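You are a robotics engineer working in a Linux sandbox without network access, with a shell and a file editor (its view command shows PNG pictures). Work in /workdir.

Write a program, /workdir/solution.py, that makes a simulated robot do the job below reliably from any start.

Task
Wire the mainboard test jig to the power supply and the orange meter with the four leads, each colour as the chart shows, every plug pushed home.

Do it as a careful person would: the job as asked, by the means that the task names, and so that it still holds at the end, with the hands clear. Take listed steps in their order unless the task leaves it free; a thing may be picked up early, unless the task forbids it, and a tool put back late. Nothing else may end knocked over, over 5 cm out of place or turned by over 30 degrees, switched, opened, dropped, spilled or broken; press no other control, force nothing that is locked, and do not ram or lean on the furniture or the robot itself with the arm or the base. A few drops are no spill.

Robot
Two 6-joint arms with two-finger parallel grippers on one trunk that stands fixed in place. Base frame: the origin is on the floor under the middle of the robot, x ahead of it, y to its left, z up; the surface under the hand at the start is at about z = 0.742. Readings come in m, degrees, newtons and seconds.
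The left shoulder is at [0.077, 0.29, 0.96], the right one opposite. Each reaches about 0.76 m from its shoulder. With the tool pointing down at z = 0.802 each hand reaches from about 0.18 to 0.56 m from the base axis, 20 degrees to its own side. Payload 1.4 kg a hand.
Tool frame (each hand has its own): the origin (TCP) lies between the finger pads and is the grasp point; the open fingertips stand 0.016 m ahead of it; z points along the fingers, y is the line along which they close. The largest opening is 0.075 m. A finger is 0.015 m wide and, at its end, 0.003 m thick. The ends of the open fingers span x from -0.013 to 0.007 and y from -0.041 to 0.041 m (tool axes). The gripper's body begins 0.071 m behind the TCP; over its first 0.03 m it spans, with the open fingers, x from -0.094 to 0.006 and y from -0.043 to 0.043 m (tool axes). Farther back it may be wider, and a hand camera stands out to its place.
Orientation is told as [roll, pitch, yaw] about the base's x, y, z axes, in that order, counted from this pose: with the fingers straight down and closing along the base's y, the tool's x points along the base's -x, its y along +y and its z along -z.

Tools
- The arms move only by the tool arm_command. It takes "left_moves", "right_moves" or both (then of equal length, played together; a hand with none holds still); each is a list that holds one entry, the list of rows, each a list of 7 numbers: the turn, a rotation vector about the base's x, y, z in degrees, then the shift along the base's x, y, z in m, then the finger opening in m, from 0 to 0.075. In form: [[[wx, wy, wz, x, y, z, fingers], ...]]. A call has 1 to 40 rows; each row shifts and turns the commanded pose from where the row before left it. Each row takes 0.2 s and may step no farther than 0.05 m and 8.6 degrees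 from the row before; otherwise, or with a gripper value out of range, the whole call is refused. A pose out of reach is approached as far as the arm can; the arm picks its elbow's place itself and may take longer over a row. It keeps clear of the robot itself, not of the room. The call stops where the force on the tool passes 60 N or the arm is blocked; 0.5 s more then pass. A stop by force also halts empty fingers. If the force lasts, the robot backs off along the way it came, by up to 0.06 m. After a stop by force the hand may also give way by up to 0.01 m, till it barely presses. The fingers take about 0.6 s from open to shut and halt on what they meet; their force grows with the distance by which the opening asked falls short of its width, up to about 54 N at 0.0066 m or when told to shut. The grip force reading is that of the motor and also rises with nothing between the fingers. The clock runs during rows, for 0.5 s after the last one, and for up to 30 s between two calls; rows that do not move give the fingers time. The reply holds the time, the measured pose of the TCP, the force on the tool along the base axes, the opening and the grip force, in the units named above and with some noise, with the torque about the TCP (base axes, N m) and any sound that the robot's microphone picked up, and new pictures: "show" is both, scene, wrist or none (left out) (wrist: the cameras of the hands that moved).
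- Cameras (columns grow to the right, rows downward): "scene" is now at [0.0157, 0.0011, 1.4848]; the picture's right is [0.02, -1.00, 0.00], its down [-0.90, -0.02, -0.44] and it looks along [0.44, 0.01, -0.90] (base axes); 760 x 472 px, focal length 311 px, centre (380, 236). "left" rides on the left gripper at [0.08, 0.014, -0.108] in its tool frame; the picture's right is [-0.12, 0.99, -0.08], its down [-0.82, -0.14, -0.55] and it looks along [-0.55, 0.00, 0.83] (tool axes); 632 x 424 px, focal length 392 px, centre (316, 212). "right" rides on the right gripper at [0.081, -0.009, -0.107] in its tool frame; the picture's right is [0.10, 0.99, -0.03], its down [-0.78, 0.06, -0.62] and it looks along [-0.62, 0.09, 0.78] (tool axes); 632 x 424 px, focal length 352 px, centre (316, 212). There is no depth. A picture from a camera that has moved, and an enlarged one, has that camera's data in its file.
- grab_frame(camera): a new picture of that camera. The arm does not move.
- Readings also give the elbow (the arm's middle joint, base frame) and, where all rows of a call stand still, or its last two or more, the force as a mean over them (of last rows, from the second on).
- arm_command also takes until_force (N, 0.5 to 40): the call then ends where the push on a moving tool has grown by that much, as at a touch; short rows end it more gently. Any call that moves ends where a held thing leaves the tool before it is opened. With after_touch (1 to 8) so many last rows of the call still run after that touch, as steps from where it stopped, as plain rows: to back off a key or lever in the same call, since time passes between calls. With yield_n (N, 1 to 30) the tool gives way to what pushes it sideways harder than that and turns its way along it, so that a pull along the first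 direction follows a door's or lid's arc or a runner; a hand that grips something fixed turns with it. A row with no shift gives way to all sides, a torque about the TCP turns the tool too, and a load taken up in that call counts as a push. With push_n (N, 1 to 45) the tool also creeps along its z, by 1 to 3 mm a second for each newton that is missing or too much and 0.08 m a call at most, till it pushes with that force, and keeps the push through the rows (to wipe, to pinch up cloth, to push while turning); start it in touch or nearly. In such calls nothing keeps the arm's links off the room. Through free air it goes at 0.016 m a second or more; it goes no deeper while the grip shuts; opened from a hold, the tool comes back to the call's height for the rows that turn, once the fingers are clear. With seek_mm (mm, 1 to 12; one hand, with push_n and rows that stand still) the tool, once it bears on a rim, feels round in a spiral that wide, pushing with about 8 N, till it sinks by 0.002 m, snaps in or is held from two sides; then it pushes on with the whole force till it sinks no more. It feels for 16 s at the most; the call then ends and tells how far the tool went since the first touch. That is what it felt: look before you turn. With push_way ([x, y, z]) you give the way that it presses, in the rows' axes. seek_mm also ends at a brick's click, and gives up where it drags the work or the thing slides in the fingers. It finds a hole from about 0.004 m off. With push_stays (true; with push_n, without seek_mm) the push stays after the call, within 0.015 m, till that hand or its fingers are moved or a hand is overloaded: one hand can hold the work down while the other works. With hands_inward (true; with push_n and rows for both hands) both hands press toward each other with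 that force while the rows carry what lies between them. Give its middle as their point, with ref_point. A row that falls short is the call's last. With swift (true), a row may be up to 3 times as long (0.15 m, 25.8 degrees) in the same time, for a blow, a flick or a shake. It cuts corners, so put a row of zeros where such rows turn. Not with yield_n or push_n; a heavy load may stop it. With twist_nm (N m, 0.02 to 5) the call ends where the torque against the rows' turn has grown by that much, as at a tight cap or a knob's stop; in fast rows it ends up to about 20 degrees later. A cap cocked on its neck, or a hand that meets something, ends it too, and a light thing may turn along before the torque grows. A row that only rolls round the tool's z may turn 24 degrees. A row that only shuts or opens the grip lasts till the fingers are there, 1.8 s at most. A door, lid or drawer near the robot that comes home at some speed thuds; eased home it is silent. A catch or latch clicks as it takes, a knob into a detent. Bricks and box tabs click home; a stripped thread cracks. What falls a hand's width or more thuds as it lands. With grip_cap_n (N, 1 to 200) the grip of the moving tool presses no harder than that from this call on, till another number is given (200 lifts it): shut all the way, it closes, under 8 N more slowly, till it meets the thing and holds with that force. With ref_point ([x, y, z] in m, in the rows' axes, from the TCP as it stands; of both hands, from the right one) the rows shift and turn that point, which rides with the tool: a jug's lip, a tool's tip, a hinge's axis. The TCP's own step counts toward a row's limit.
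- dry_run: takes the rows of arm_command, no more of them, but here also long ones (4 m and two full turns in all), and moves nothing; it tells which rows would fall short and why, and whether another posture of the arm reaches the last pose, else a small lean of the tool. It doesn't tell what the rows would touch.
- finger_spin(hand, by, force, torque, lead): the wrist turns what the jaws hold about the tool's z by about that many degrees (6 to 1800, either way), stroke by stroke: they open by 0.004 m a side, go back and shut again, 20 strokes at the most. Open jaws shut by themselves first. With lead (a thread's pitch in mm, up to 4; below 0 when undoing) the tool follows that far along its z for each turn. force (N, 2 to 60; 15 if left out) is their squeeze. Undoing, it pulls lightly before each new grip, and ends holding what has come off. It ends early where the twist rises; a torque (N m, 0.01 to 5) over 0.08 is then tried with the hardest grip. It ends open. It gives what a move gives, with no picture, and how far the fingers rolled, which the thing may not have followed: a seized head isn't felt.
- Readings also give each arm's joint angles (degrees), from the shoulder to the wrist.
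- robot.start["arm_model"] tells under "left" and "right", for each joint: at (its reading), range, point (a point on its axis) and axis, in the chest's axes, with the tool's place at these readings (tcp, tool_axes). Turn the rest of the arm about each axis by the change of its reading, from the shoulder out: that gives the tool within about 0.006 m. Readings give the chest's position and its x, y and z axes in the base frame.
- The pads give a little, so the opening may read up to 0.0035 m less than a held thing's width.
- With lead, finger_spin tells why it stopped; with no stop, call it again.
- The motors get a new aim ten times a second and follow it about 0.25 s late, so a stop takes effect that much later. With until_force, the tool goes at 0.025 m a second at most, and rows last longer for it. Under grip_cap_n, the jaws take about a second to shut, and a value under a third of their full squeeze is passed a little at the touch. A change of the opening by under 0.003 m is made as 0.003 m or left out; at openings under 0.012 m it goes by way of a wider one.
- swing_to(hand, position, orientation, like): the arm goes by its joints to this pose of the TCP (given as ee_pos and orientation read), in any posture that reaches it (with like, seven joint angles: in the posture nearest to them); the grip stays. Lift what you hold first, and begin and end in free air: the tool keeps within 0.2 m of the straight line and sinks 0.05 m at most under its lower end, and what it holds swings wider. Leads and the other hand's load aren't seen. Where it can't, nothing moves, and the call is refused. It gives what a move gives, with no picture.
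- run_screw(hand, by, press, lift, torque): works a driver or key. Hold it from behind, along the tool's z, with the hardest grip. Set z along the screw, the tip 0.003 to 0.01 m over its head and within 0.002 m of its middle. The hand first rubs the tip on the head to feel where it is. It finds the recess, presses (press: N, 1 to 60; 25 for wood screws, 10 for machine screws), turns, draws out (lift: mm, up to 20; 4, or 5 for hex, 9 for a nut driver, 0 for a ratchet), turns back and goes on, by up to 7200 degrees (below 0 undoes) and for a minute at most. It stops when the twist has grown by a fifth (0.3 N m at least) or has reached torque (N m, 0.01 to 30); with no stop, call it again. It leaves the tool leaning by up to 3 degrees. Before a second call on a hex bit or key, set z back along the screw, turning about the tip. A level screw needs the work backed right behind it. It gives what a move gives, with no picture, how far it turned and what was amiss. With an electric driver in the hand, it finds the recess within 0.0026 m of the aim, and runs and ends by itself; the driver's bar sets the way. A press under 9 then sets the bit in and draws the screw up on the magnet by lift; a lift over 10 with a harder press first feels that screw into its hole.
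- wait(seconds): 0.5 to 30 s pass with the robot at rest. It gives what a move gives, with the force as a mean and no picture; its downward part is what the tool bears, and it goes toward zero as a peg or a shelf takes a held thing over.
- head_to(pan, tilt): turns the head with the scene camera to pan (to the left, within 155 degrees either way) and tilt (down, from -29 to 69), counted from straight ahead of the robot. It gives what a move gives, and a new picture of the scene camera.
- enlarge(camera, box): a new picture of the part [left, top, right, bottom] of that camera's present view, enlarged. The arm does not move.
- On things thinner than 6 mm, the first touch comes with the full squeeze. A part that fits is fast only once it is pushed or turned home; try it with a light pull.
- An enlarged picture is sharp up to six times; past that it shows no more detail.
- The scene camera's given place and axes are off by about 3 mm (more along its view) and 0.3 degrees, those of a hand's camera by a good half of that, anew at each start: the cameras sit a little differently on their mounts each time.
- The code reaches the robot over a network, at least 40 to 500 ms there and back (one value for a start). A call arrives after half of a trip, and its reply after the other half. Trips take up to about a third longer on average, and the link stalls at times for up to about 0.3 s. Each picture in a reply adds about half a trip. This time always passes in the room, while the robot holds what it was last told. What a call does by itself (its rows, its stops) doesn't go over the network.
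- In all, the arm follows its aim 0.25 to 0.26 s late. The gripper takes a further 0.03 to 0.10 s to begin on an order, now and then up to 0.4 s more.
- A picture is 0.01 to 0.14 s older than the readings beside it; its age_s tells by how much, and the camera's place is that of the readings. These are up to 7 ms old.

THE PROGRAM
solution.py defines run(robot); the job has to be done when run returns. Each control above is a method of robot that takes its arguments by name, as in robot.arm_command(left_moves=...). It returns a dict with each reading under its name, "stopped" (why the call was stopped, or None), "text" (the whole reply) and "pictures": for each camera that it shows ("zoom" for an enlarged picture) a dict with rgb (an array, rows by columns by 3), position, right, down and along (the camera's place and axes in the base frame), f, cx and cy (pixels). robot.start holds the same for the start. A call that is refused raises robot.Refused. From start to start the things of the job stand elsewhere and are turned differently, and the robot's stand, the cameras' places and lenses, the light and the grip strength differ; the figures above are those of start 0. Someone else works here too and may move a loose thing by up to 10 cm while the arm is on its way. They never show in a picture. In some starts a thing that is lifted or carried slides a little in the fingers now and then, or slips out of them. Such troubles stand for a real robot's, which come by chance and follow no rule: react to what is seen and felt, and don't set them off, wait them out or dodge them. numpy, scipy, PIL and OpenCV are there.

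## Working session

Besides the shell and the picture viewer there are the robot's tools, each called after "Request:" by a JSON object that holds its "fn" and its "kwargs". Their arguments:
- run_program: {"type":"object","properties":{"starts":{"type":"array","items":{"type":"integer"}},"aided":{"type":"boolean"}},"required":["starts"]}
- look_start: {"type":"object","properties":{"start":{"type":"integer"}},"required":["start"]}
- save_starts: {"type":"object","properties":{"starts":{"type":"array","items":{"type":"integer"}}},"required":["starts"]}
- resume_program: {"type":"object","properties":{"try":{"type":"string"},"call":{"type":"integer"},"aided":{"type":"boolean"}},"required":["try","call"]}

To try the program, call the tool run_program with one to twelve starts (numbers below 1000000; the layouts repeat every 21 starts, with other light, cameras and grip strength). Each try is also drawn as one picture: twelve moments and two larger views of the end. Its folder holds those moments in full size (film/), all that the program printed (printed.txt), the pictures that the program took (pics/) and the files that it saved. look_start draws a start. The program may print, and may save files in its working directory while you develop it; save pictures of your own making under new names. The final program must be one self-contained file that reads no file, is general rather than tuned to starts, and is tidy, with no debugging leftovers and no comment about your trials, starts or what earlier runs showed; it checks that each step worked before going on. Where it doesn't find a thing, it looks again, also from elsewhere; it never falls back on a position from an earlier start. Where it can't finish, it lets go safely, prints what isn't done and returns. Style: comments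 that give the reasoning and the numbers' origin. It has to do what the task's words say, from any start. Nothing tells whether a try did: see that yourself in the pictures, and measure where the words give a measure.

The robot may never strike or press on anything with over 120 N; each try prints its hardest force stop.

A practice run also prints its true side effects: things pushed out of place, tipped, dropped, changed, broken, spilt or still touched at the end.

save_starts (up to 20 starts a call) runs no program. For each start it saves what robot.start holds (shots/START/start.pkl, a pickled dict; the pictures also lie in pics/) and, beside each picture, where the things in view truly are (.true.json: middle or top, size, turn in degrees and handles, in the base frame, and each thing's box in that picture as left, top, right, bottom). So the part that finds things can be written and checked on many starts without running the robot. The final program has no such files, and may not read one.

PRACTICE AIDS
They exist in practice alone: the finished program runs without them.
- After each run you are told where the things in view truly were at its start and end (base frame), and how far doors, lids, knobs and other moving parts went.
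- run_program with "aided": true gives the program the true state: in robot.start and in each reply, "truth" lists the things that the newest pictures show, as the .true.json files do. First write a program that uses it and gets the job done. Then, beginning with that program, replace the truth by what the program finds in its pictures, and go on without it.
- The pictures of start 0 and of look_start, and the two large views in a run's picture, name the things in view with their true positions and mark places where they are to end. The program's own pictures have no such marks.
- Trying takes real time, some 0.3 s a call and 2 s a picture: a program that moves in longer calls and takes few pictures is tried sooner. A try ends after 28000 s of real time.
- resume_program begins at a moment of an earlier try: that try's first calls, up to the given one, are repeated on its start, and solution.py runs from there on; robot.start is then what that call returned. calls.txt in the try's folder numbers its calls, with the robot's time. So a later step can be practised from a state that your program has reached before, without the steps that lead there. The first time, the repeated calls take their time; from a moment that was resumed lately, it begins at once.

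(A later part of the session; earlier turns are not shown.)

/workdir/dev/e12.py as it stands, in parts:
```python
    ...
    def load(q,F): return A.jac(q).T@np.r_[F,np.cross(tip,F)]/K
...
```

View /workdir/view/a.png

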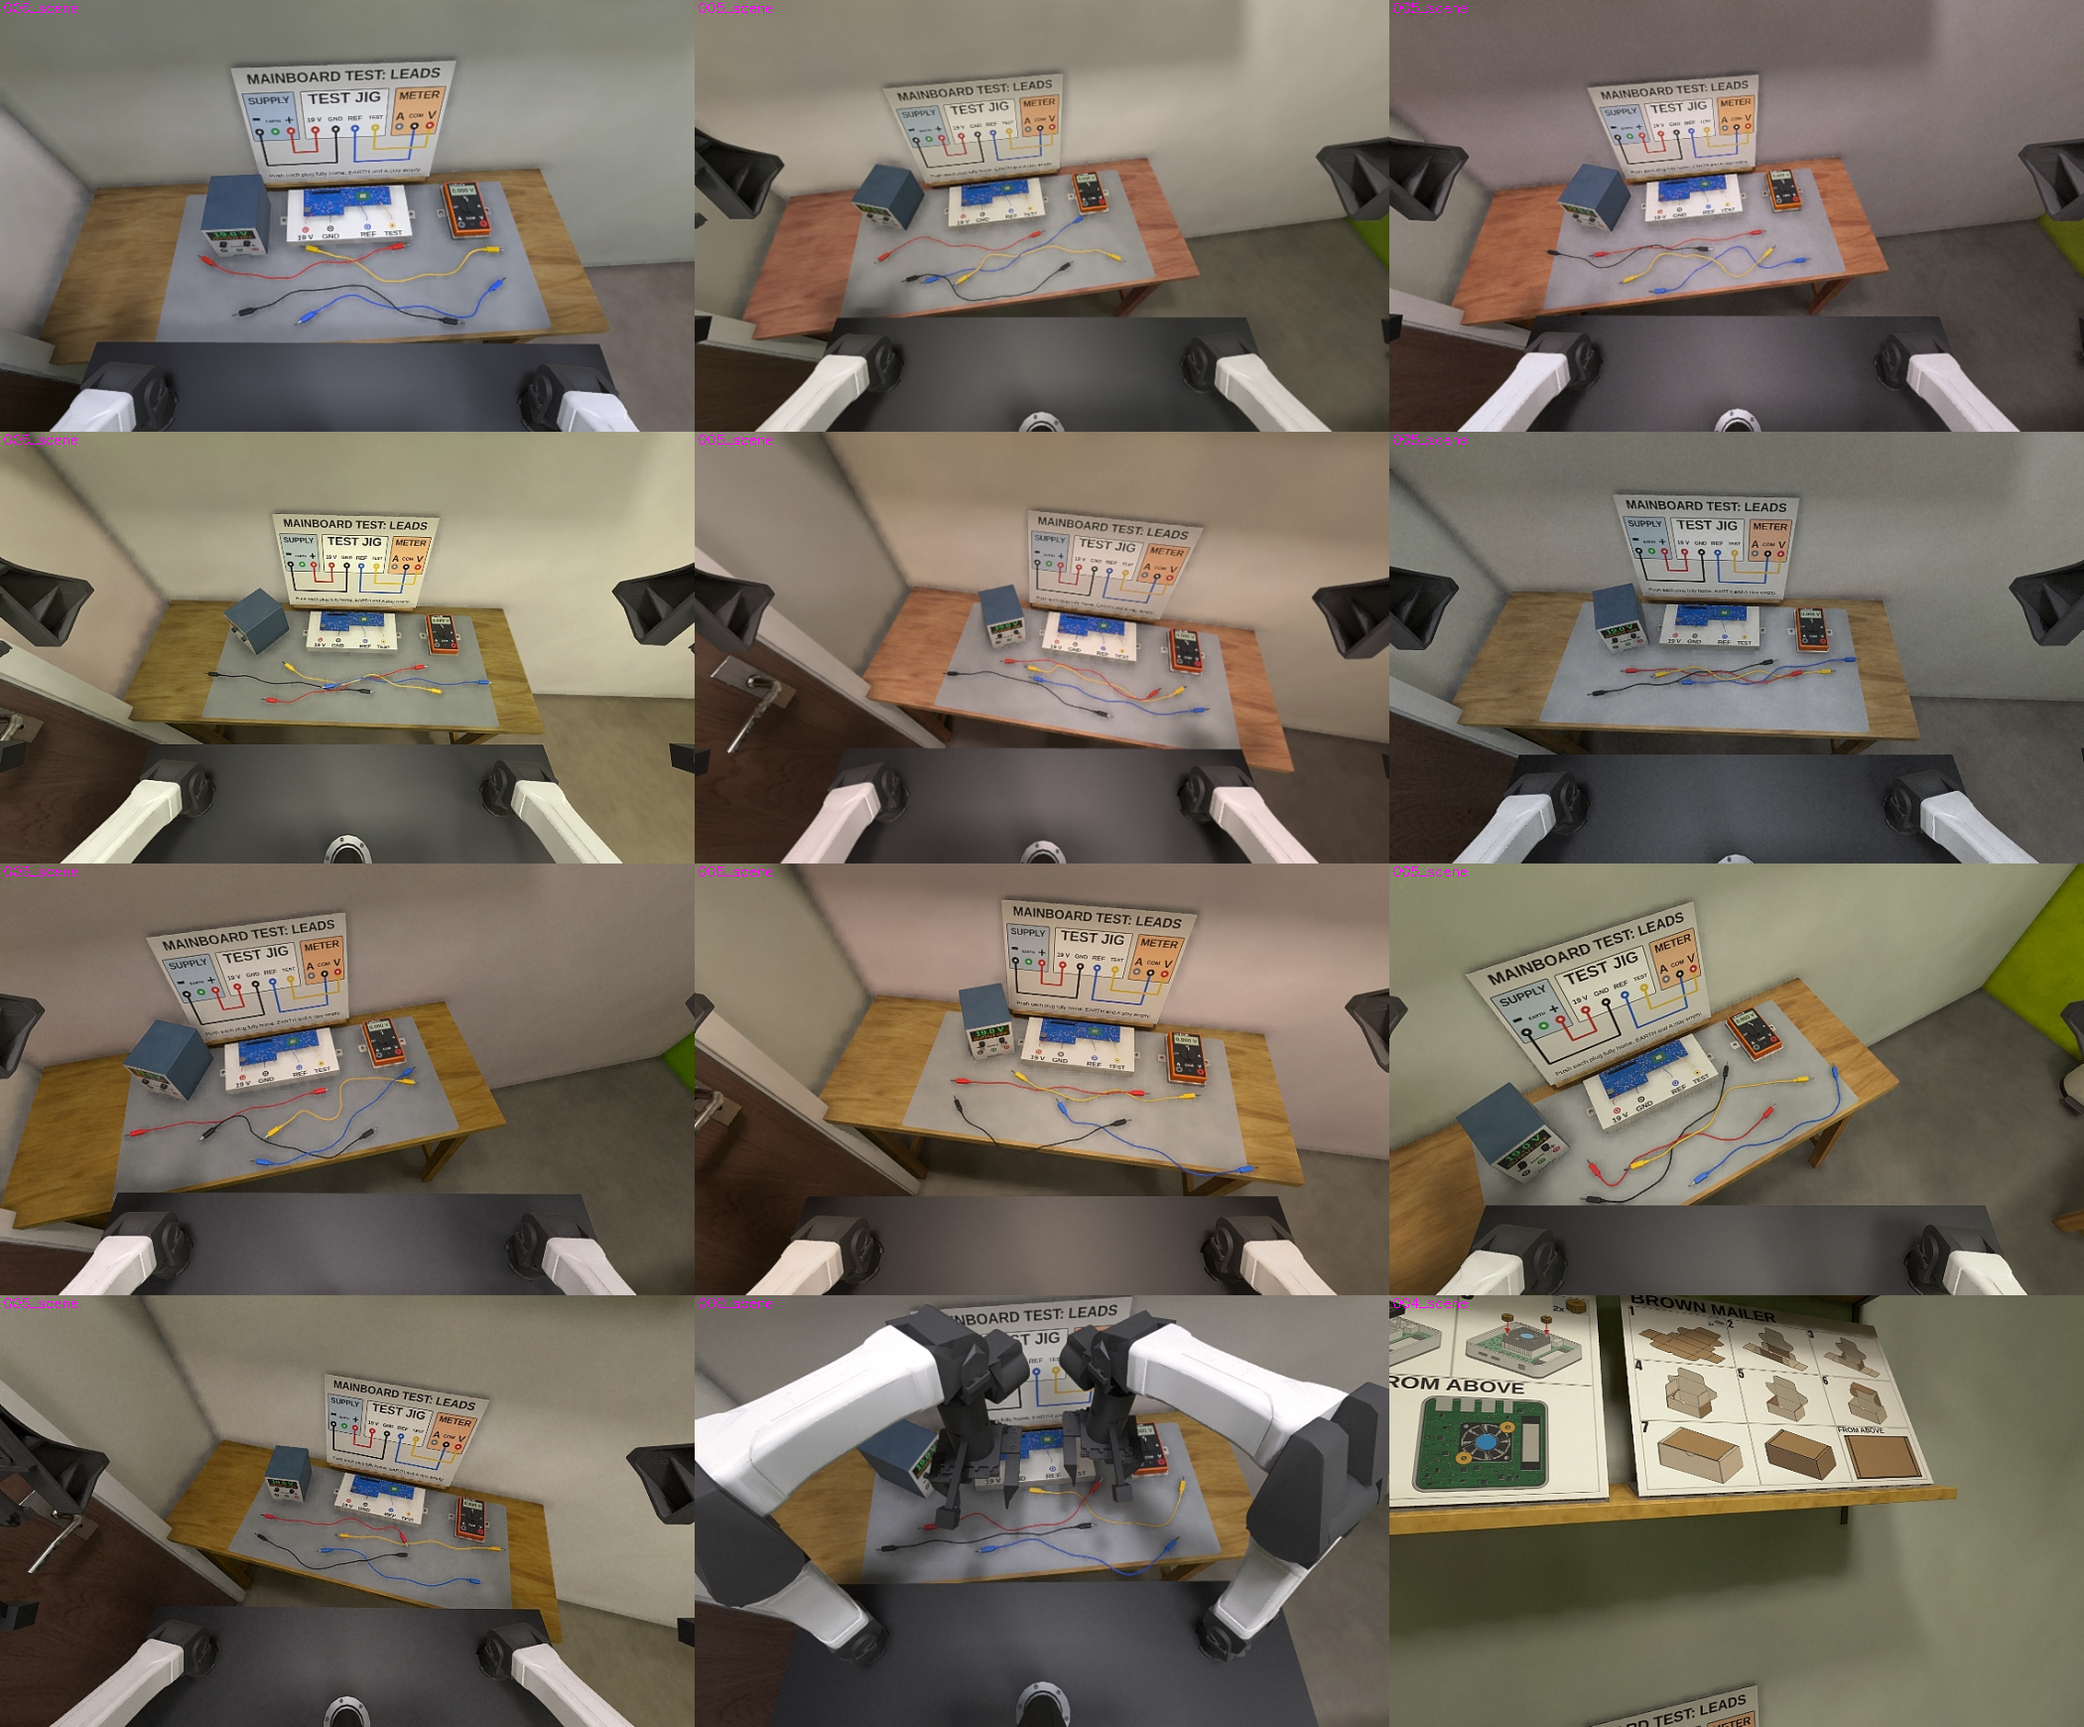

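```bash
cd /workdir && ls . src dev runs | head -120 && cat src/a_geom.py src/b_kin.py src/c_arm.py dev/devlib.py dev/d1.py
```

```text
.:
dev
last.sh
mont.py
pics
runs
shots
solution.py
src
start0
view

dev:
am.py
arm2.py
ba.py
cal0.py
d1.py
devlib.py
e1.py
e10.py
e11.py
e12.py
e13.py
e2.py
e3.py
e4.py
e5.py
e6.py
e7.py
e8.py
e9.py
fitc.py
fitm.py
kin.py
t1.py
t2.py
t3.py
t4.py
t5.py
t6.py
t7.py
util.py

runs:
002_start0
003_start0
004_start0
004_start3
004_start8
005_start0
006_start0
007_start0
008_start0
009_start0
010_start0
011_start0
012_start0
013_start0
014_start0
015_start0
016_start0
017_start0
018_start0
019_start0
020_start1
020_start10
020_start2
020_start21
020_start3
020_start4
020_start5
020_start6
020_start7
020_start8
020_start9

src:
a_geom.py
b_kin.py
c_arm.py
"""Wire the test jig to the power supply and the meter with four banana leads.

Lengths are in metres, forces in newtons and angles in radians unless a name says otherwise.
"""
import itertools
from collections import namedtuple

import cv2
import numpy as np
from scipy import ndimage
from scipy.optimize import least_squares, minimize
from scipy.spatial.transform import Rotation

DEG = np.pi / 180
MM = 0.001
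UP = np.array([0.0, 0.0, 1.0])


class Failed(Exception):
    """A step did not work; the message says which."""


# ---------------------------------------------------------------- geometry

def norm(v):
    return np.linalg.norm(v, axis=-1)


def unit(v):
    return np.asarray(v, float) / norm(v)[..., None]


def heading(azimuth):
    return np.stack([np.cos(azimuth), np.sin(azimuth), 0 * azimuth], -1)


def azimuth_of(v):
    return np.arctan2(v[..., 1], v[..., 0])


def wrapped(angle):
    return (angle + np.pi) % (2 * np.pi) - np.pi


def turn(axis, angle=1.0):
    """Rotation matrices about one axis; `angle` may be an array."""
    vectors = np.multiply.outer(angle, np.asarray(axis, float))
    return Rotation.from_rotvec(vectors.reshape(-1, 3)).as_matrix().reshape(vectors.shape + (3,))


def rotation_vector(matrix):
    return Rotation.from_matrix(matrix).as_rotvec()


def apply(matrix, v):
    return np.einsum('...ij,...j->...i', matrix, v)


def grid(*ranges):
    """Every combination of the given values, as one flat array for each range."""
    return [values.ravel() for values in np.meshgrid(*ranges, indexing='ij')]


class Frame:
    """An origin and three axes (the columns of `axes`)."""

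    def __init__(self, origin, axes):
        self.origin, self.axes = np.asarray(origin, float), np.asarray(axes, float)

    @classmethod
    def level(cls, origin, azimuth):
        return cls(origin, turn(UP, azimuth))

    def world(self, local):
        return self.origin + np.asarray(local) @ self.axes.T

    def local(self, world):
        return (np.asarray(world) - self.origin) @ self.axes


class Box:
    """The space between two corners in a frame."""

    def __init__(self, frame, low, high):
        self.frame, self.low, self.high = frame, np.asarray(low, float), np.asarray(high, float)

    def distance(self, points):
        beyond = np.abs(self.frame.local(points) - (self.low + self.high) / 2) - (self.high - self.low) / 2
        return norm(np.maximum(beyond, 0)) + np.minimum(beyond.max(-1), 0)

    def corners(self):
        return self.frame.world(list(itertools.product(*zip(self.low, self.high))))


class Patch:
    """A pixel grid on a frame's x-y plane: columns run along x, rows against y."""

    def __init__(self, frame, x_range, y_range, pitch):
        self.frame, self.pitch = frame, pitch
        self.corner = np.array([x_range[0], y_range[1]])
        self.shape = (int(np.ptp(y_range) / pitch) + 1, int(np.ptp(x_range) / pitch) + 1)

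    def world(self, pixels):
        flat = self.corner + np.asarray(pixels) * [self.pitch, -self.pitch]
        return self.frame.origin + flat @ self.frame.axes[:, :2].T

    def pixel(self, points):
        return (self.frame.local(points)[..., :2] - self.corner) / [self.pitch, -self.pitch]

    def points(self):
        return self.world(np.stack(np.meshgrid(np.arange(self.shape[1]), np.arange(self.shape[0])), -1))


def sample(image, pixels, outside=0.0):
    """Values of a one-channel image at (column, row) places."""
    return ndimage.map_coordinates(image, [pixels[..., 1], pixels[..., 0]], order=1, cval=outside)


class View:
    """A picture and the pinhole camera that took it."""

    def __init__(self, picture):
        self.rgb, self.focal = np.asarray(picture['rgb'], np.uint8), picture['f']
        # The camera data count from a pixel's corner, arrays from its middle.
        self.centre = np.array([picture['cx'], picture['cy']]) - 0.5
        self.frame = Frame(picture['position'], np.transpose([picture[k] for k in ('right', 'down', 'along')]))

    def pixel(self, points):
        local = self.frame.local(points)
        return self.centre + self.focal * local[..., :2] / np.maximum(local[..., 2:], 1e-4)

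    def ray(self, pixels):
        flat = (np.asarray(pixels) - self.centre) / self.focal
        return unit(flat @ self.frame.axes[:, :2].T + self.frame.axes[:, 2])

    def inset(self, pixels):
        """How far the pixels lie inside the picture's border."""
        return np.minimum(pixels, np.array(self.rgb.shape[1::-1]) - 1 - pixels).min(-1)


def pierce(origin, rays, plane):
    """Where rays from `origin` meet the x-y plane of the frame `plane`."""
    normal = plane.axes[:, 2]
    return origin + rays * (((plane.origin - origin) @ normal) / (rays @ normal))[..., None]


def rectify(views, patch):
    """The patch seen square on, pieced together from the views; black where none shows it."""
    points = patch.points()
    image, best = np.zeros(patch.shape + (3,), np.uint8), np.full(patch.shape, 2.0)
    for view in views:
        pixels = view.pixel(points).astype(np.float32)
        inset = view.inset(pixels)
        better = inset > best
        image[better] = cv2.remap(view.rgb, pixels, None, cv2.INTER_LINEAR)[better]
        best = np.maximum(best, inset)
    return image


# ---------------------------------------------------------------- the arm's kinematics

# What separates the true arm from its readings, and how large each part may be expected to be:
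# zero errors of the six joints (the wrist's are the "2 to 6 degrees" of the robot's data), shift
# and tilt of the arm's foot, and give of joints 2 to 5 under gravity (rad per N m).
ERROR_MEAN = np.r_[np.zeros(11), 0.001, 0.001, 0.008, 0.016]
ERROR_SPREAD = np.r_[[0.01] * 3, [0.05] * 3, [0.012] * 3, [0.012] * 2, 0.001, 0.002, 0.006, 0.01]

Chain = namedtuple('Chain', 'joints axes tool tcp')


class Kinematics:
    """A yaw joint, three pitch joints, a wrist yaw and a roll; all angles are 0 with the arm straight up.

    The sizes and limits are taken from the robot's arm model. Every method takes stacks of poses."""

    def __init__(self, start, side):
        model = start['arm_model'][side]
        used = [0, 1, 3, 4, 5, 6]                   # the model's third joint is a rigid placeholder
        chest = Frame(start['chest position'], np.transpose(start['chest axes']))
        points = chest.world(model['point'])[used]
        tool = Frame(chest.world(model['tcp']), chest.axes @ np.transpose(model['tool_axes']))
        self.hand = -np.array([tool.local(points[5])[0], 0, tool.local(points[4])[2]])
        self.foot = np.r_[points[0, :2], points[1, 2]]
        self.shoulder = norm(points[1] - self.foot)
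        links = np.diff([*points[1:4], tool.world(-self.hand)], axis=0)
        self.lengths = norm(links)
        pitches = np.arctan2(links @ unit(points[1] - self.foot), links[:, 2])
        offsets = np.diff(pitches, prepend=0) - np.radians(model['at'])[used][1:4]
        self.limits = np.radians(model['range'])[used]
        self.limits[1:4] += wrapped(offsets)[:, None]
        self.limits[4] -= 90 * DEG                  # the wrist yaw reads 90 degrees when straight
        self.limits[0] = [-100 * DEG, 100 * DEG]    # the work lies in front of the robot
        self.limits[2, 0] = 12 * DEG                # keep off the singular, fully stretched elbow
        self.error = ERROR_MEAN.copy()

    def chain(self, q):
        """The arm as the motors read it."""
        q = np.asarray(q, float)
        out = heading(q[..., 0])
        across = np.cross(UP, out)
        pitches = np.cumsum(q[..., 1:4], -1)
        joints = [self.foot + 0 * out, self.foot + self.shoulder * out]
        for i, length in enumerate(self.lengths):
            pitch = pitches[..., i, None]
            joints.append(joints[-1] + length * (np.sin(pitch) * out + np.cos(pitch) * UP))
        wrist = turn(UP, q[..., 0]) @ turn([0, 1, 0], pitches[..., 2])
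        tool = wrist @ turn([1, 0, 0], q[..., 4]) @ turn(UP, q[..., 5])
        axes = [UP + 0 * out, across, across, across, wrist[..., 0], tool[..., 2]]
        return Chain(np.stack(joints + joints[-1:], -2), np.stack(axes, -2), tool, joints[-1] + tool @ self.hand)

    def angles(self, tool, tcp):
        """Inverse of `chain`. A pose out of reach gives a straight elbow, which is beyond its limit."""
        wrist = tcp - tool @ self.hand - self.foot
        yaw = azimuth_of(wrist)
        out = heading(yaw)
        pitch = np.arctan2((tool[..., 2] * out).sum(-1), tool[..., 2, 2])
        r = (wrist * out).sum(-1) - self.shoulder - self.lengths[2] * np.sin(pitch)
        h = wrist[..., 2] - self.lengths[2] * np.cos(pitch)
        upper, fore = self.lengths[:2]
        elbow = np.arccos(np.clip((r * r + h * h - upper ** 2 - fore ** 2) / (2 * upper * fore), -1, 1))
        lift = np.arctan2(r, h) - np.arctan2(fore * np.sin(elbow), upper + fore * np.cos(elbow))
        rest = np.swapaxes(turn(UP, yaw) @ turn([0, 1, 0], pitch), -1, -2) @ tool
        return np.stack([yaw, lift, elbow, wrapped(pitch - lift - elbow),
                         np.arctan2(-rest[..., 1, 2], rest[..., 2, 2]),
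                         np.arctan2(-rest[..., 0, 1], rest[..., 0, 0])], -1)

    def deviation(self, q, error):
        """True joint angles less the read ones. The masses are rough: the fitted give absorbs their scale."""
        joints, axes, tool, tcp = self.chain(q)
        masses = [(1.2, joints[..., 1:3, :].mean(-2)), (1.0, joints[..., 2:4, :].mean(-2)),
                  (0.45, joints[..., 3:5, :].mean(-2)), (1.1, tcp + tool @ [-0.035, 0, -0.105])]
        deviation = error[:6] + np.zeros(np.shape(q))
        for j in range(1, 5):
            moment = sum(9.8 * mass * np.cross(UP, centre - joints[..., j, :]) for mass, centre in masses[j - 1:])
            deviation[..., j] += error[10 + j] * (moment * axes[..., j, :]).sum(-1)
        return deviation

    def pose(self, q, error=None):
        """The true tool axes and TCP at the read angles q."""
        error = self.error if error is None else error
        _, _, tool, tcp = self.chain(q + self.deviation(q, error))
        tilt = turn([error[9], error[10], 0])
        return tilt @ tool, self.foot + error[6:9] + (tcp - self.foot) @ tilt.T

    def solve(self, tool, tcp):
        """Inverse of `pose`."""
        tilt = turn([self.error[9], self.error[10], 0])
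        shape = np.broadcast_shapes(np.shape(tool)[:-2], np.shape(tcp)[:-1])
        q = true = self.angles(np.broadcast_to(tilt.T @ tool, shape + (3, 3)),
                               self.foot + (tcp - self.foot - self.error[6:9]) @ tilt)
        for _ in range(3):
            q = true - self.deviation(q, self.error)
        return q

    def slack(self, q):
        """How far the nearest joint is from its limit."""
        return np.minimum(q - self.limits[:, 0], self.limits[:, 1] - q).min(-1)


# ---------------------------------------------------------------- moving an arm

class Link:
    """The robot, with its latest readings kept."""

    def __init__(self, robot):
        self.robot, self.readings = robot, robot.start

    def call(self, control, **arguments):
        try:
            reply = getattr(self.robot, control)(**arguments)
        except self.robot.Refused as refusal:
            raise Failed(f'{control} was refused: {refusal}') from refusal
        if 'left_ee_pos' in reply:
            self.readings = reply
        return reply

    def enlarge(self, camera, whole, middle, zoom):
        """An enlarged view round the pixel `middle` of the camera's view `whole`."""
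        size = np.array(whole.rgb.shape[1::-1])
        span = np.round(size / np.clip(zoom, 1, 6))
        corner = np.clip(np.round(middle - span / 2), 0, size - span)
        reply = self.call('enlarge', camera=camera, box=[int(v) for v in np.r_[corner, corner + span]])
        return View(reply['pictures']['zoom'])


class Arm(Kinematics):
    """One arm with its gripper and camera."""

    # Folded up above its own shoulder, where it neither hides the bench nor meets a wall.
    PARK = np.array([0, -45, 65, 80, 0, 0]) * DEG

    def __init__(self, link, side):
        super().__init__(link.robot.start, side)
        self.link, self.side = link, side
        self.aim, self.opening = self.q, min(self.read('grip_width'), 0.075)

    def read(self, name):
        return self.link.readings[f'{self.side}_{name}']

    def read_frame(self):
        axes = Rotation.from_euler('xyz', self.read('orientation'), degrees=True).as_matrix()
        return Frame(self.read('ee_pos'), axes @ np.diag([-1.0, 1.0, -1.0]))

    @property
    def q(self):
        """The joint angles, worked out from the pose reading, which is finer than their own."""
        frame = self.read_frame()
        return self.angles(frame.axes, frame.origin)

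    def rows(self, path):
        """Rows that lead through the joint angles in `path`, kept under the 0.05 m and 8.6 degrees a row may take."""
        rows = []
        for a, b in zip(path[:-1], path[1:]):
            for count in itertools.count(1):
                _, _, tool, tcp = self.chain(np.linspace(a, b, count + 1))
                turns = np.degrees(rotation_vector(tool[1:] @ np.swapaxes(tool[:-1], 1, 2)))
                shifts = np.diff(tcp, axis=0)
                if norm(turns).max() < 7 and norm(shifts).max() < 0.04:
                    break
            rows += np.c_[turns, shifts, np.full(count, self.opening)].tolist()
        return rows

    def play(self, path, rest=0, **options):
        """Lead the motors' aim through `path` and let it stand for `rest` rows."""
        rows = self.rows([self.aim, *path] + [path[-1]] * rest)
        self.aim = path[-1]
        for first in range(0, len(rows), 40):
            reply = self.link.call('arm_command', **{self.side + '_moves': [rows[first:first + 40]]}, **options)
            if reply['stopped'] or 'out of reach' in reply['text']:
                self.aim = self.q
                raise Failed(f"the {self.side} arm was stopped: {reply['stopped'] or 'out of reach'}")
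        return reply

    def move(self, path, rest=0):
        """A move through free air. It counts from where the arm is, so that no error builds up in the aim."""
        self.aim = self.q
        self.play(path, rest)



import pickle,time
np.set_printoptions(precision=4,suppress=True,linewidth=250)
class Rec:
    def __init__(s,robot): s.r=robot; s.log=[('start',{},s.strip(robot.start))]; s.Refused=robot.Refused; s.start=robot.start; s.last=robot.start
    def strip(s,r):
        r=dict(r); r['pictures']={c:{k:v for k,v in p.items() if k!='rgb'} for c,p in r.get('pictures',{}).items()}; return r
    def __getattr__(s,n):
        if n.startswith('__'): raise AttributeError(n)
        def f(**k):
            r=getattr(s.r,n)(**k); s.log.append((n,k,s.strip(r))); s.last=r
            return r
        return f
    def save(s): pickle.dump(s.log,open('log.pkl','wb'))
def run(robot):
    rb=Rec(robot);link=Link(rb)
    for s in('left','right'): Arm(link,s).move([Arm.PARK])
    link.call('head_to',pan=10,tilt=10)
    whole=View(link.call('head_to',pan=0,tilt=58)['pictures']['scene'])
    for x,y in itertools.product((0.58,0.3),(0.37,0.03,-0.31)):
        link.enlarge('scene',whole,whole.pixel([x,y,0.742]),1150/whole.focal)
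    link.enlarge('scene',whole,whole.pixel([0.62,0.03,0.9]),800/whole.focal)
    rb.save();print(' '*3000)
```

```bash
cd /workdir && cat runs/020_start10/calls.txt; tail -20 runs/020_start10/printed.txt | cut -c1-600; ls runs/020_start10 runs/020_start1/pics; cat dev/util.py mont.py last.sh; cat dev/ba.py; cat dev/arm2.py
```

```text
1 3.5 s arm_command
2 6.9 s arm_command
Traceback (most recent call last):
  File "solution.py", line 356, in run
    for s in('left','right'): Arm(link,s).move([Arm.PARK])
                              ~~~~~~~~~~~~~~~~^^^^^^^^^^^^
  File "solution.py", line 337, in move
    self.play(path, rest)
    ~~~~~~~~~^^^^^^^^^^^^
  File "solution.py", line 331, in play
    raise Failed(f"the {self.side} arm was stopped: {reply['stopped'] or 'out of reach'}")
<run_path>.Failed: the right arm was stopped: out of reach
runs/020_start1/pics:
000_left.json
000_left.png
000_right.json
000_right.png
000_scene.json
000_scene.png
004_scene.json
004_scene.png
005_scene.json
005_scene.png
006_zoom.json
006_zoom.png
007_zoom.json
007_zoom.png
008_zoom.json
008_zoom.png
009_zoom.json
009_zoom.png
010_zoom.json
010_zoom.png
011_zoom.json
011_zoom.png
012_zoom.json
012_zoom.png

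runs/020_start10:
calls.txt
film
film.png
pics
printed.txt
solution.py
import sys,json,glob,os,pickle,cv2,numpy as np
np.set_printoptions(precision=4,suppress=True,linewidth=220)
def load(f):
    p=json.load(open(f[:-4]+'.json'))
    for k in ('position','right','down','along'): p[k]=np.array(p[k])
    p['rgb']=cv2.imread(f)[...,::-1].copy(); p['file']=f
    return p
def proj(p,X):
    d=np.asarray(X)-p['position']; z=d@p['along']
    return np.stack([p['cx']+p['f']*(d@p['right'])/z,p['cy']+p['f']*(d@p['down'])/z],-1)
def ray(p,uv):
    uv=np.asarray(uv,float)
    return p['along']+((uv[...,0:1]-p['cx'])*p['right']+(uv[...,1:2]-p['cy'])*p['down'])/p['f']
def onz(p,uv,z):
    d=ray(p,uv); return p['position']+d*((z-p['position'][2])/d[...,2:3])
def ortho(p,o,ex,ey,w,h,res):
    g=np.stack(np.meshgrid(np.arange(w)-w/2,np.arange(h)-h/2),-1)*res
    X=o+g[...,:1]*ex+g[...,1:]*ey
    uv=proj(p,X).astype(np.float32); uv[((X-p['position'])@p['along'])<0.01]=-1
    return cv2.remap(p['rgb'],uv,None,cv2.INTER_CUBIC)
def show(ims,cols=2,out='view/a.png'):
    ims=[i if i.ndim==3 else np.dstack([i]*3) for i in ims]
    h=max(i.shape[0] for i in ims);w=max(i.shape[1] for i in ims)
    ims=[np.pad(i,((0,h-i.shape[0]),(0,w-i.shape[1]),(0,0))) for i in ims]
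    while len(ims)%cols: ims.append(ims[0]*0)
    cv2.imwrite(out,np.vstack([np.hstack(ims[i:i+cols]) for i in range(0,len(ims),cols)])[...,::-1].astype(np.uint8))
import sys,cv2,numpy as np
def mont(files,out,cols=2,w=760,h=472):
    ims=[]
    for f in files:
        im=cv2.imread(f) if isinstance(f,str) else f
        s=min(w/im.shape[1],h/im.shape[0])
        if s!=1: im=cv2.resize(im,None,fx=s,fy=s,interpolation=cv2.INTER_AREA if s<1 else cv2.INTER_CUBIC)
        c=np.zeros((h,w,3),np.uint8); c[:im.shape[0],:im.shape[1]]=im[:h,:w]
        if isinstance(f,str): cv2.putText(c,f.split('/')[-1][:-4],(3,12),0,0.45,(255,0,255),1)
        ims.append(c)
    while len(ims)%cols: ims.append(np.zeros((h,w,3),np.uint8))
    cv2.imwrite(out,np.vstack([np.hstack(ims[i:i+cols]) for i in range(0,len(ims),cols)]))
if __name__=='__main__':
    cols,w,h=map(int,sys.argv[1].split(','))
    mont(sys.argv[2:],'view/a.png',cols,w,h)
R=$(ls -dt runs/* | head -1); echo $R; cut -c1-${W:-250} $R/printed.txt | grep -v '^ *$'; python3 mont.py ${1:-3,632,424} $(ls $R/pics/*.png | tail -n +${2:-4})
import sys; sys.path.insert(0,'dev')
from util import *
from kin import *
from scipy.optimize import least_squares
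from scipy.sparse import lil_matrix
run=sys.argv[1]; zt=float(sys.argv[2]); r0=list(map(float,sys.argv[3:7]))
Z=[load(f) for f in sorted(glob.glob(run+'/pics/*zoom.png'))]
log=pickle.load(open(run+'/log.pkl','rb'))
zj=zt+0.028
a,b=onz(Z[1],r0[:2],zj),onz(Z[1],r0[2:],zj); ex=unit(b-a); ez=np.array([0,0,1.]); ey=np.cross(ez,ex); o=(a+b)/2
print('jig',o,np.linalg.norm(b-a))
H=[]
for side in('left','right'):
    fs=[f for f in sorted(glob.glob(run+f'/pics/*{side}.png'))]
    rs=[l[2] for l in log if side in l[2]['pictures']]
    assert len(fs)==len(rs)
    for f,r in zip(fs,rs):
        p=load(f);p['r']=r;p['side']=side;H.append(p)
gray=lambda i:cv2.cvtColor(i,cv2.COLOR_RGB2GRAY)
planes=[(Z[1],o+ey*0.04+ez*0.004,ex,-ey,620,300,0.0005),(Z[2],o+ey*0.185+ez*0.13,ex,-unit(ez+0.15*ey),600,440,0.0007)]
sift=cv2.SIFT_create(contrastThreshold=0.02)
def moved(p,x):
    R=rv(x[:3]);q=dict(p)
    for k in('right','down','along'): q[k]=R@p[k]
    q['position']=p['position']+x[3:];return q
LM=[];REF=[]
for z,oo,e1,e2,w,h,res in planes:
    im=gray(ortho(z,oo,e1,e2,w,h,res));k,d=sift.detectAndCompute(im,None);uv=np.array([x.pt for x in k])
    X=oo+(uv[:,:1]-w/2)*res*e1+(uv[:,1:]-h/2)*res*e2
    REF.append((uv,d,len(LM),np.array([x.angle for x in k])));LM+=list(X)
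LM=np.array(LM);C=Z[1]['position'];D=(LM-C)/np.linalg.norm(LM-C,axis=1)[:,None]
xs=np.zeros((len(H),6));dep=np.zeros(len(LM))
for rnd in range(3):
    obs=[]
    for i,p in enumerate(H):
        q=moved(p,xs[i])
        for (z,oo,e1,e2,w,h,res),(uv0,d0,off,an) in zip(planes,REF):
            im=gray(ortho(q,oo,e1,e2,w,h,res));k,d=sift.detectAndCompute(im,None)
            if d is None or len(k)<5: continue
            m=[a for a,b in cv2.BFMatcher().knnMatch(d,d0,2) if a.distance<0.85*b.distance and abs((k[a.queryIdx].angle-an[a.trainIdx]+180)%360-180)<25 and np.linalg.norm(k[a.queryIdx].pt-uv0[a.trainIdx])<120]
            if len(m)<10: continue
            A=np.array([k[a.queryIdx].pt for a in m]);I=np.array([a.trainIdx for a in m])
            Hm,inl=cv2.findHomography(A,uv0[I],cv2.RANSAC,14 if off==0 else 3)
            if Hm is None or inl.sum()<10: continue
            inl=inl[:,0]>0;A=A[inl];I=I[inl]
            px=proj(q,oo+(A[:,:1]-w/2)*res*e1+(A[:,1:]-h/2)*res*e2)
            obs+=[(i,j+off,*u) for j,u in zip(I,px)]
    obs=np.array(obs);pi=obs[:,0].astype(int);li=obs[:,1].astype(int);n=len(H)*6
    def f(x):
        X=LM+D*x[n:,None];out=np.zeros((len(obs),2))
        for i,p in enumerate(H):
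            s=pi==i; out[s]=proj(moved(p,x[i*6:i*6+6]),X[li[s]])-obs[s,2:]
        return np.r_[out.ravel(),x[:n]*np.tile([3,3,3,30,30,30],len(H)),x[n:]*np.where((np.arange(len(LM))<REF[1][2])&((LM-o)@ey<0.012),300,1)]
    S=lil_matrix((2*len(obs)+n+len(LM),n+len(LM)))
    for k in range(len(obs)): S[2*k:2*k+2,pi[k]*6:pi[k]*6+6]=1;S[2*k:2*k+2,n+li[k]]=1
    for k in range(n+len(LM)): S[2*len(obs)+k,k]=1
    from scipy.optimize._numdiff import approx_derivative,group_columns
    import scipy.sparse as sp,scipy.sparse.linalg as spl
    S=S.tocsr();G=group_columns(S);x=np.r_[xs.ravel(),dep]
    for it in range(25):
        r=f(x);Jm=approx_derivative(f,x,method='2-point',sparsity=(S,G));c=max(0.5,30*0.7**it) if rnd==0 else max(.5,5*.7**it)
        w=np.r_[1/(1+(r[:2*len(obs)]/c)**2),np.ones(n+len(LM))];A=Jm.T@sp.diags(w)@Jm
        x=x-spl.spsolve((A+sp.diags(A.diagonal()*1e-7+1)).tocsc(),Jm.T@(w*r))
    xs=x[:n].reshape(-1,6);dep=x[n:]
    e=np.linalg.norm(f(x)[:2*len(obs)].reshape(-1,2),axis=1);print('round',rnd,len(obs),np.median(e))
out=[]
for i,p in enumerate(H):
    R,t=pose(p['r'],p['side']);Q=rv(xs[i,:3]);tt=p['position']+xs[i,3:]+Q@(t-p['position'])
    s=pi==i
    print(p['file'][-13:],(li[s]<REF[1][2]).sum(),(li[s]>=REF[1][2]).sum(),np.round(np.median(e[s]),2),'q',np.degrees(joints(p['r'],p['side'])),'dp',np.round((tt-t)*1e3,1),'rot',np.round(np.degrees(xs[i,:3]),1),'tool',np.round(np.degrees(R.T@xs[i,:3]),1))
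    if s.sum()>40 and np.median(e[s])<0.8: out.append((p['side'],joints(p['r'],p['side']),R,t,Q@R,tt,p['r']))
pickle.dump((log[0][2],out),open(run+'/true.pkl','wb'))
X=LM+D*dep[:,None];cnt=np.bincount(li,minlength=len(LM));ok=cnt>=3;B=(X-o)@np.c_[ex,ey,ez]
ch=ok&(np.arange(len(LM))>=REF[1][2]);print('chart plane y=',np.linalg.lstsq(np.c_[B[ch,0],B[ch,2],np.ones(ch.sum())],B[ch,1],rcond=None)[0])
pc=ok&~ch&(B[:,1]>0.04);print('pcb z',np.percentile(B[pc,2],[10,50,90]))
def truefk(k,c,q):
    R,p,P,X=k.fk(q,True)
    ms=[(1.2,(P[1]+P[2])/2,1),(1.0,(P[2]+P[3])/2,2),(.45,P[3]*.3+P[4]*.7,3),(.4,P[5],4),(.7,p+R@[-.03,0,-.09],5)]
    tau=np.array([sum(m*9.8*np.cross(cc-P[j],[0,0,-1])@X[j] for m,cc,l in ms if l>=j) for j in range(1,5)])
    qq=q+c[:6]; qq[1:5]+=tau*c[11:15]
    R,p=k.fk(qq); B=rv([c[9],c[10],0])
    return B@R,P[0]+B@(p-P[0])+c[6:9]
class Arm2:
    def __init__(s,rb,side,c):
        s.rb=rb;s.side=side;s.k=Kin(rb.start,side);s.c=np.array(c);s.g=rb.start[side+'_grip_width'];s.sync()
    def qm(s): return s.k.ik(*pose(s.rb.last,s.side),joints(s.rb.last,s.side))[0]
    def sync(s): s.q=s.qm()
    def now(s): return truefk(s.k,s.c,s.qm())
    def ik(s,R,p,q):
        for i in range(4):
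            Rn,pn=s.k.fk(q);Rt,pt=truefk(s.k,s.c,q)
            q,e=s.k.ik(R@Rt.T@Rn,p-pt+pn,q)
        assert e<1e-3 and s.k.margin(q)>0,(np.degrees(q),e)
        return q
    def send(s,qs,g=None,hold=0,**kw):
        if g is not None: s.g=g
        rows=[];R0,p0=s.k.fk(s.q)
        for q in qs:
            R1,p1=s.k.fk(q);rows.append([*map(float,np.degrees(logr(R1@R0.T))),*map(float,p1-p0),s.g]);R0,p0=R1,p1;s.q=q
        rows+=[[0]*6+[s.g]]*hold
        while rows:
            r=s.rb.arm_command(**{s.side+'_moves':[rows[:40]]},**kw); rows=rows[40:]
            ex=[l for l in r['text'].split('\n') if not l.startswith(('time','left_','right_','chest','head')) and 'joints allow' not in l]
            if ex: print('   !!',ex)
            if r['stopped'] or 'push_n' in kw: s.sync(); break
        return r
    def line(s,R,p,step=0.03,**kw):
        R0,p0=truefk(s.k,s.c,s.q);p=np.array(p);w=logr(R@R0.T)
        n=int(max(1,np.ceil(np.linalg.norm(w)/0.12),np.ceil(np.linalg.norm(p-p0)/step)));q=s.q;qs=[]
        for i in range(1,n+1): q=s.ik(rv(w*i/n)@R0,p0+(p-p0)*i/n,q);qs.append(q)
        return s.send(qs,**kw)
    def joint(s,q,**kw):
        n=int(np.abs(q-s.q).max()/0.07)+1
        return s.send([s.q+(q-s.q)*i/n for i in range(1,n+1)],**kw)
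    def jac(s,q):
        _,p,P,X=s.k.fk(q,True);return np.vstack([np.cross(X,p-P).T,X.T])
    def rep(s,tag=''):
        r=s.rb.last;q=s.qm();R,p=s.now();Rc,pc=truefk(s.k,s.c,s.q)
        tau=s.jac(q).T@np.r_[r[s.side+'_wrist_force'],r[s.side+'_wrist_torque']]
        print(len(s.rb.log)-1,tag,'t',r['time'],'p',np.round(p*1e3,1),'tilt',round(np.degrees(np.arcsin(R[2,0])),1),'err',np.round((p-pc)*1e3,1),'F',r[s.side+'_wrist_force'],'dq',np.round(np.degrees(q-s.q),2),'tau',np.round(tau,2),'g',r[s.side+'_grip_width'],r[s.side+'_grip_force'])
```

```bash
cd /workdir && python3 -c "
import pickle,json
s=pickle.load(open('shots/10/start.pkl','rb'))
print({k:v for k,v in s.items() if k not in('pictures','text','arm_model')})
l=pickle.load(open('runs/020_start1/log.pkl','rb'))
for t in l[4][2]['truth']: print(t)
print(l[1][2]['text'])
"
```

```text
{'stopped': None, 'time': 0.0, 'left_ee_pos': [0.2565, 0.0935, 1.0143], 'left_orientation': [-0.3, 0.0, -0.3], 'left_wrist_force': [-0.4, 0.7, 0.0], 'left_wrist_torque': [-0.06, 0.01, 0.0], 'left_grip_width': 0.075, 'left_grip_force': 0.0, 'left_joint angles': [40.6, 10.2, 0.0, 85.7, 84.0, 89.7, 40.3], 'left_elbow': [0.1109, 0.2571, 1.22], 'right_ee_pos': [0.3186, -0.1024, 0.9702], 'right_orientation': [-0.1, -0.3, 0.3], 'right_wrist_force': [-0.6, -1.0, 0.8], 'right_wrist_torque': [0.04, 0.0, 0.01], 'right_grip_width': 0.075, 'right_grip_force': 0.0, 'right_joint angles': [33.2, 19.6, 0.0, 83.7, 76.5, 90.2, 33.0], 'right_elbow': [0.1509, -0.2403, 1.209], 'chest position': [-0.0001, -0.0, 0.9601], 'chest axes': [[1.0, 0.0001, 0.0], [-0.0001, 1.0, 0.0], [0.0, 0.0, 1.0]], 'head pan, tilt': [-0.5, 64.5]}
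{'name': 'red patch lead', 'centre': [0.391, 0.233, 0.745], 'corners': [[0.413, 0.035, 0.748], [0.364, 0.423, 0.748], [0.364, 0.423, 0.748], [0.413, 0.035, 0.748]], 'top_z': 0.748}
{'name': 'red banana plug', 'centre': [0.345, 0.445, 0.748], 'size': [0.011, 0.011, 0.043], 'yaw': 42.0, 'tilt': 90, 'foot_top_z': [0.743, 0.754]}
{'name': 'red banana plug', 'centre': [0.425, 0.009, 0.748], 'size': [0.011, 0.011, 0.043], 'yaw': 23.0, 'tilt': 90, 'foot_top_z': [0.743, 0.754]}
{'name': 'yellow patch lead', 'centre': [0.36, 0.014, 0.745], 'corners': [[0.357, -0.187, 0.748], [0.357, -0.187, 0.748], [0.349, 0.156, 0.745], [0.298, 0.193, 0.749]], 'top_z': 0.749}
{'name': 'yellow banana plug', 'centre': [0.281, 0.216, 0.748], 'size': [0.011, 0.011, 0.043], 'yaw': 37.0, 'tilt': 90, 'foot_top_z': [0.743, 0.754]}
{'name': 'yellow banana plug', 'centre': [0.344, -0.213, 0.748], 'size': [0.011, 0.011, 0.043], 'yaw': -27.0, 'tilt': 90, 'foot_top_z': [0.743, 0.754]}
{'name': 'black patch lead', 'centre': [0.262, 0.137, 0.747], 'corners': [[0.31, -0.047, 0.748], [0.293, 0.324, 0.751], [0.293, 0.324, 0.751], [0.31, -0.047, 0.748]], 'top_z': 0.753}
{'name': 'black banana plug', 'centre': [0.285, 0.352, 0.749], 'size': [0.011, 0.011, 0.043], 'yaw': 16.0, 'tilt': 86, 'foot_top_z': [0.742, 0.756]}
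{'name': 'black banana plug', 'centre': [0.326, -0.071, 0.748], 'size': [0.011, 0.011, 0.043], 'yaw': 33.0, 'tilt': 90, 'foot_top_z': [0.743, 0.754]}
{'name': 'blue patch lead', 'centre': [0.356, 0.081, 0.746], 'corners': [[0.46, -0.093, 0.748], [0.46, -0.093, 0.748], [0.291, 0.273, 0.748], [0.291, 0.273, 0.748]], 'top_z': 0.748}
{'name': 'blue banana plug', 'centre': [0.281, 0.301, 0.748], 'size': [0.011, 0.011, 0.043], 'yaw': 18.0, 'tilt': 90, 'foot_top_z': [0.743, 0.754]}
{'name': 'blue banana plug', 'centre': [0.475, -0.118, 0.748], 'size': [0.011, 0.011, 0.043], 'yaw': 31.0, 'tilt': 90, 'foot_top_z': [0.743, 0.754]}
time: 3.0
left_ee_pos: [0.2088, 0.2987, 1.296]
left_orientation: [0.3, -79.4, -0.9]
left_wrist_force: [-0.5, -0.2, -1.7]
left_wrist_torque: [-0.01, 0.01, -0.02]
left_grip_width: 0.0751
left_grip_force: 0.0
left_joint angles: [1.9, -44.9, 0.0, 79.0, 66.6, 91.3, 0.2]
left_elbow: [-0.1058, 0.3049, 1.1469]
right_ee_pos: [0.2726, -0.0029, 0.9711]
right_orientation: [0.4, 0.1, 0.4]
right_wrist_force: [-0.7, -0.4, -0.5]
right_wrist_torque: [-0.01, -0.04, 0.03]
right_grip_width: 0.0751
right_grip_force: 0.1
right_joint angles: [49.1, 27.0, 0.0, 73.0, 79.7, 89.7, 48.7]
right_elbow: [0.1521, -0.1942, 1.1949]
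left joints allow a turn about the tool's z of: [0.0, 0.0]
chest position: [-0.0003, -0.0, 0.96]
chest axes: [[1.0, 0.0, 0.0], [0.0, 1.0, 0.0], [0.0, 0.0, 1.0]]
head pan, tilt: [19.7, 62.6]
```

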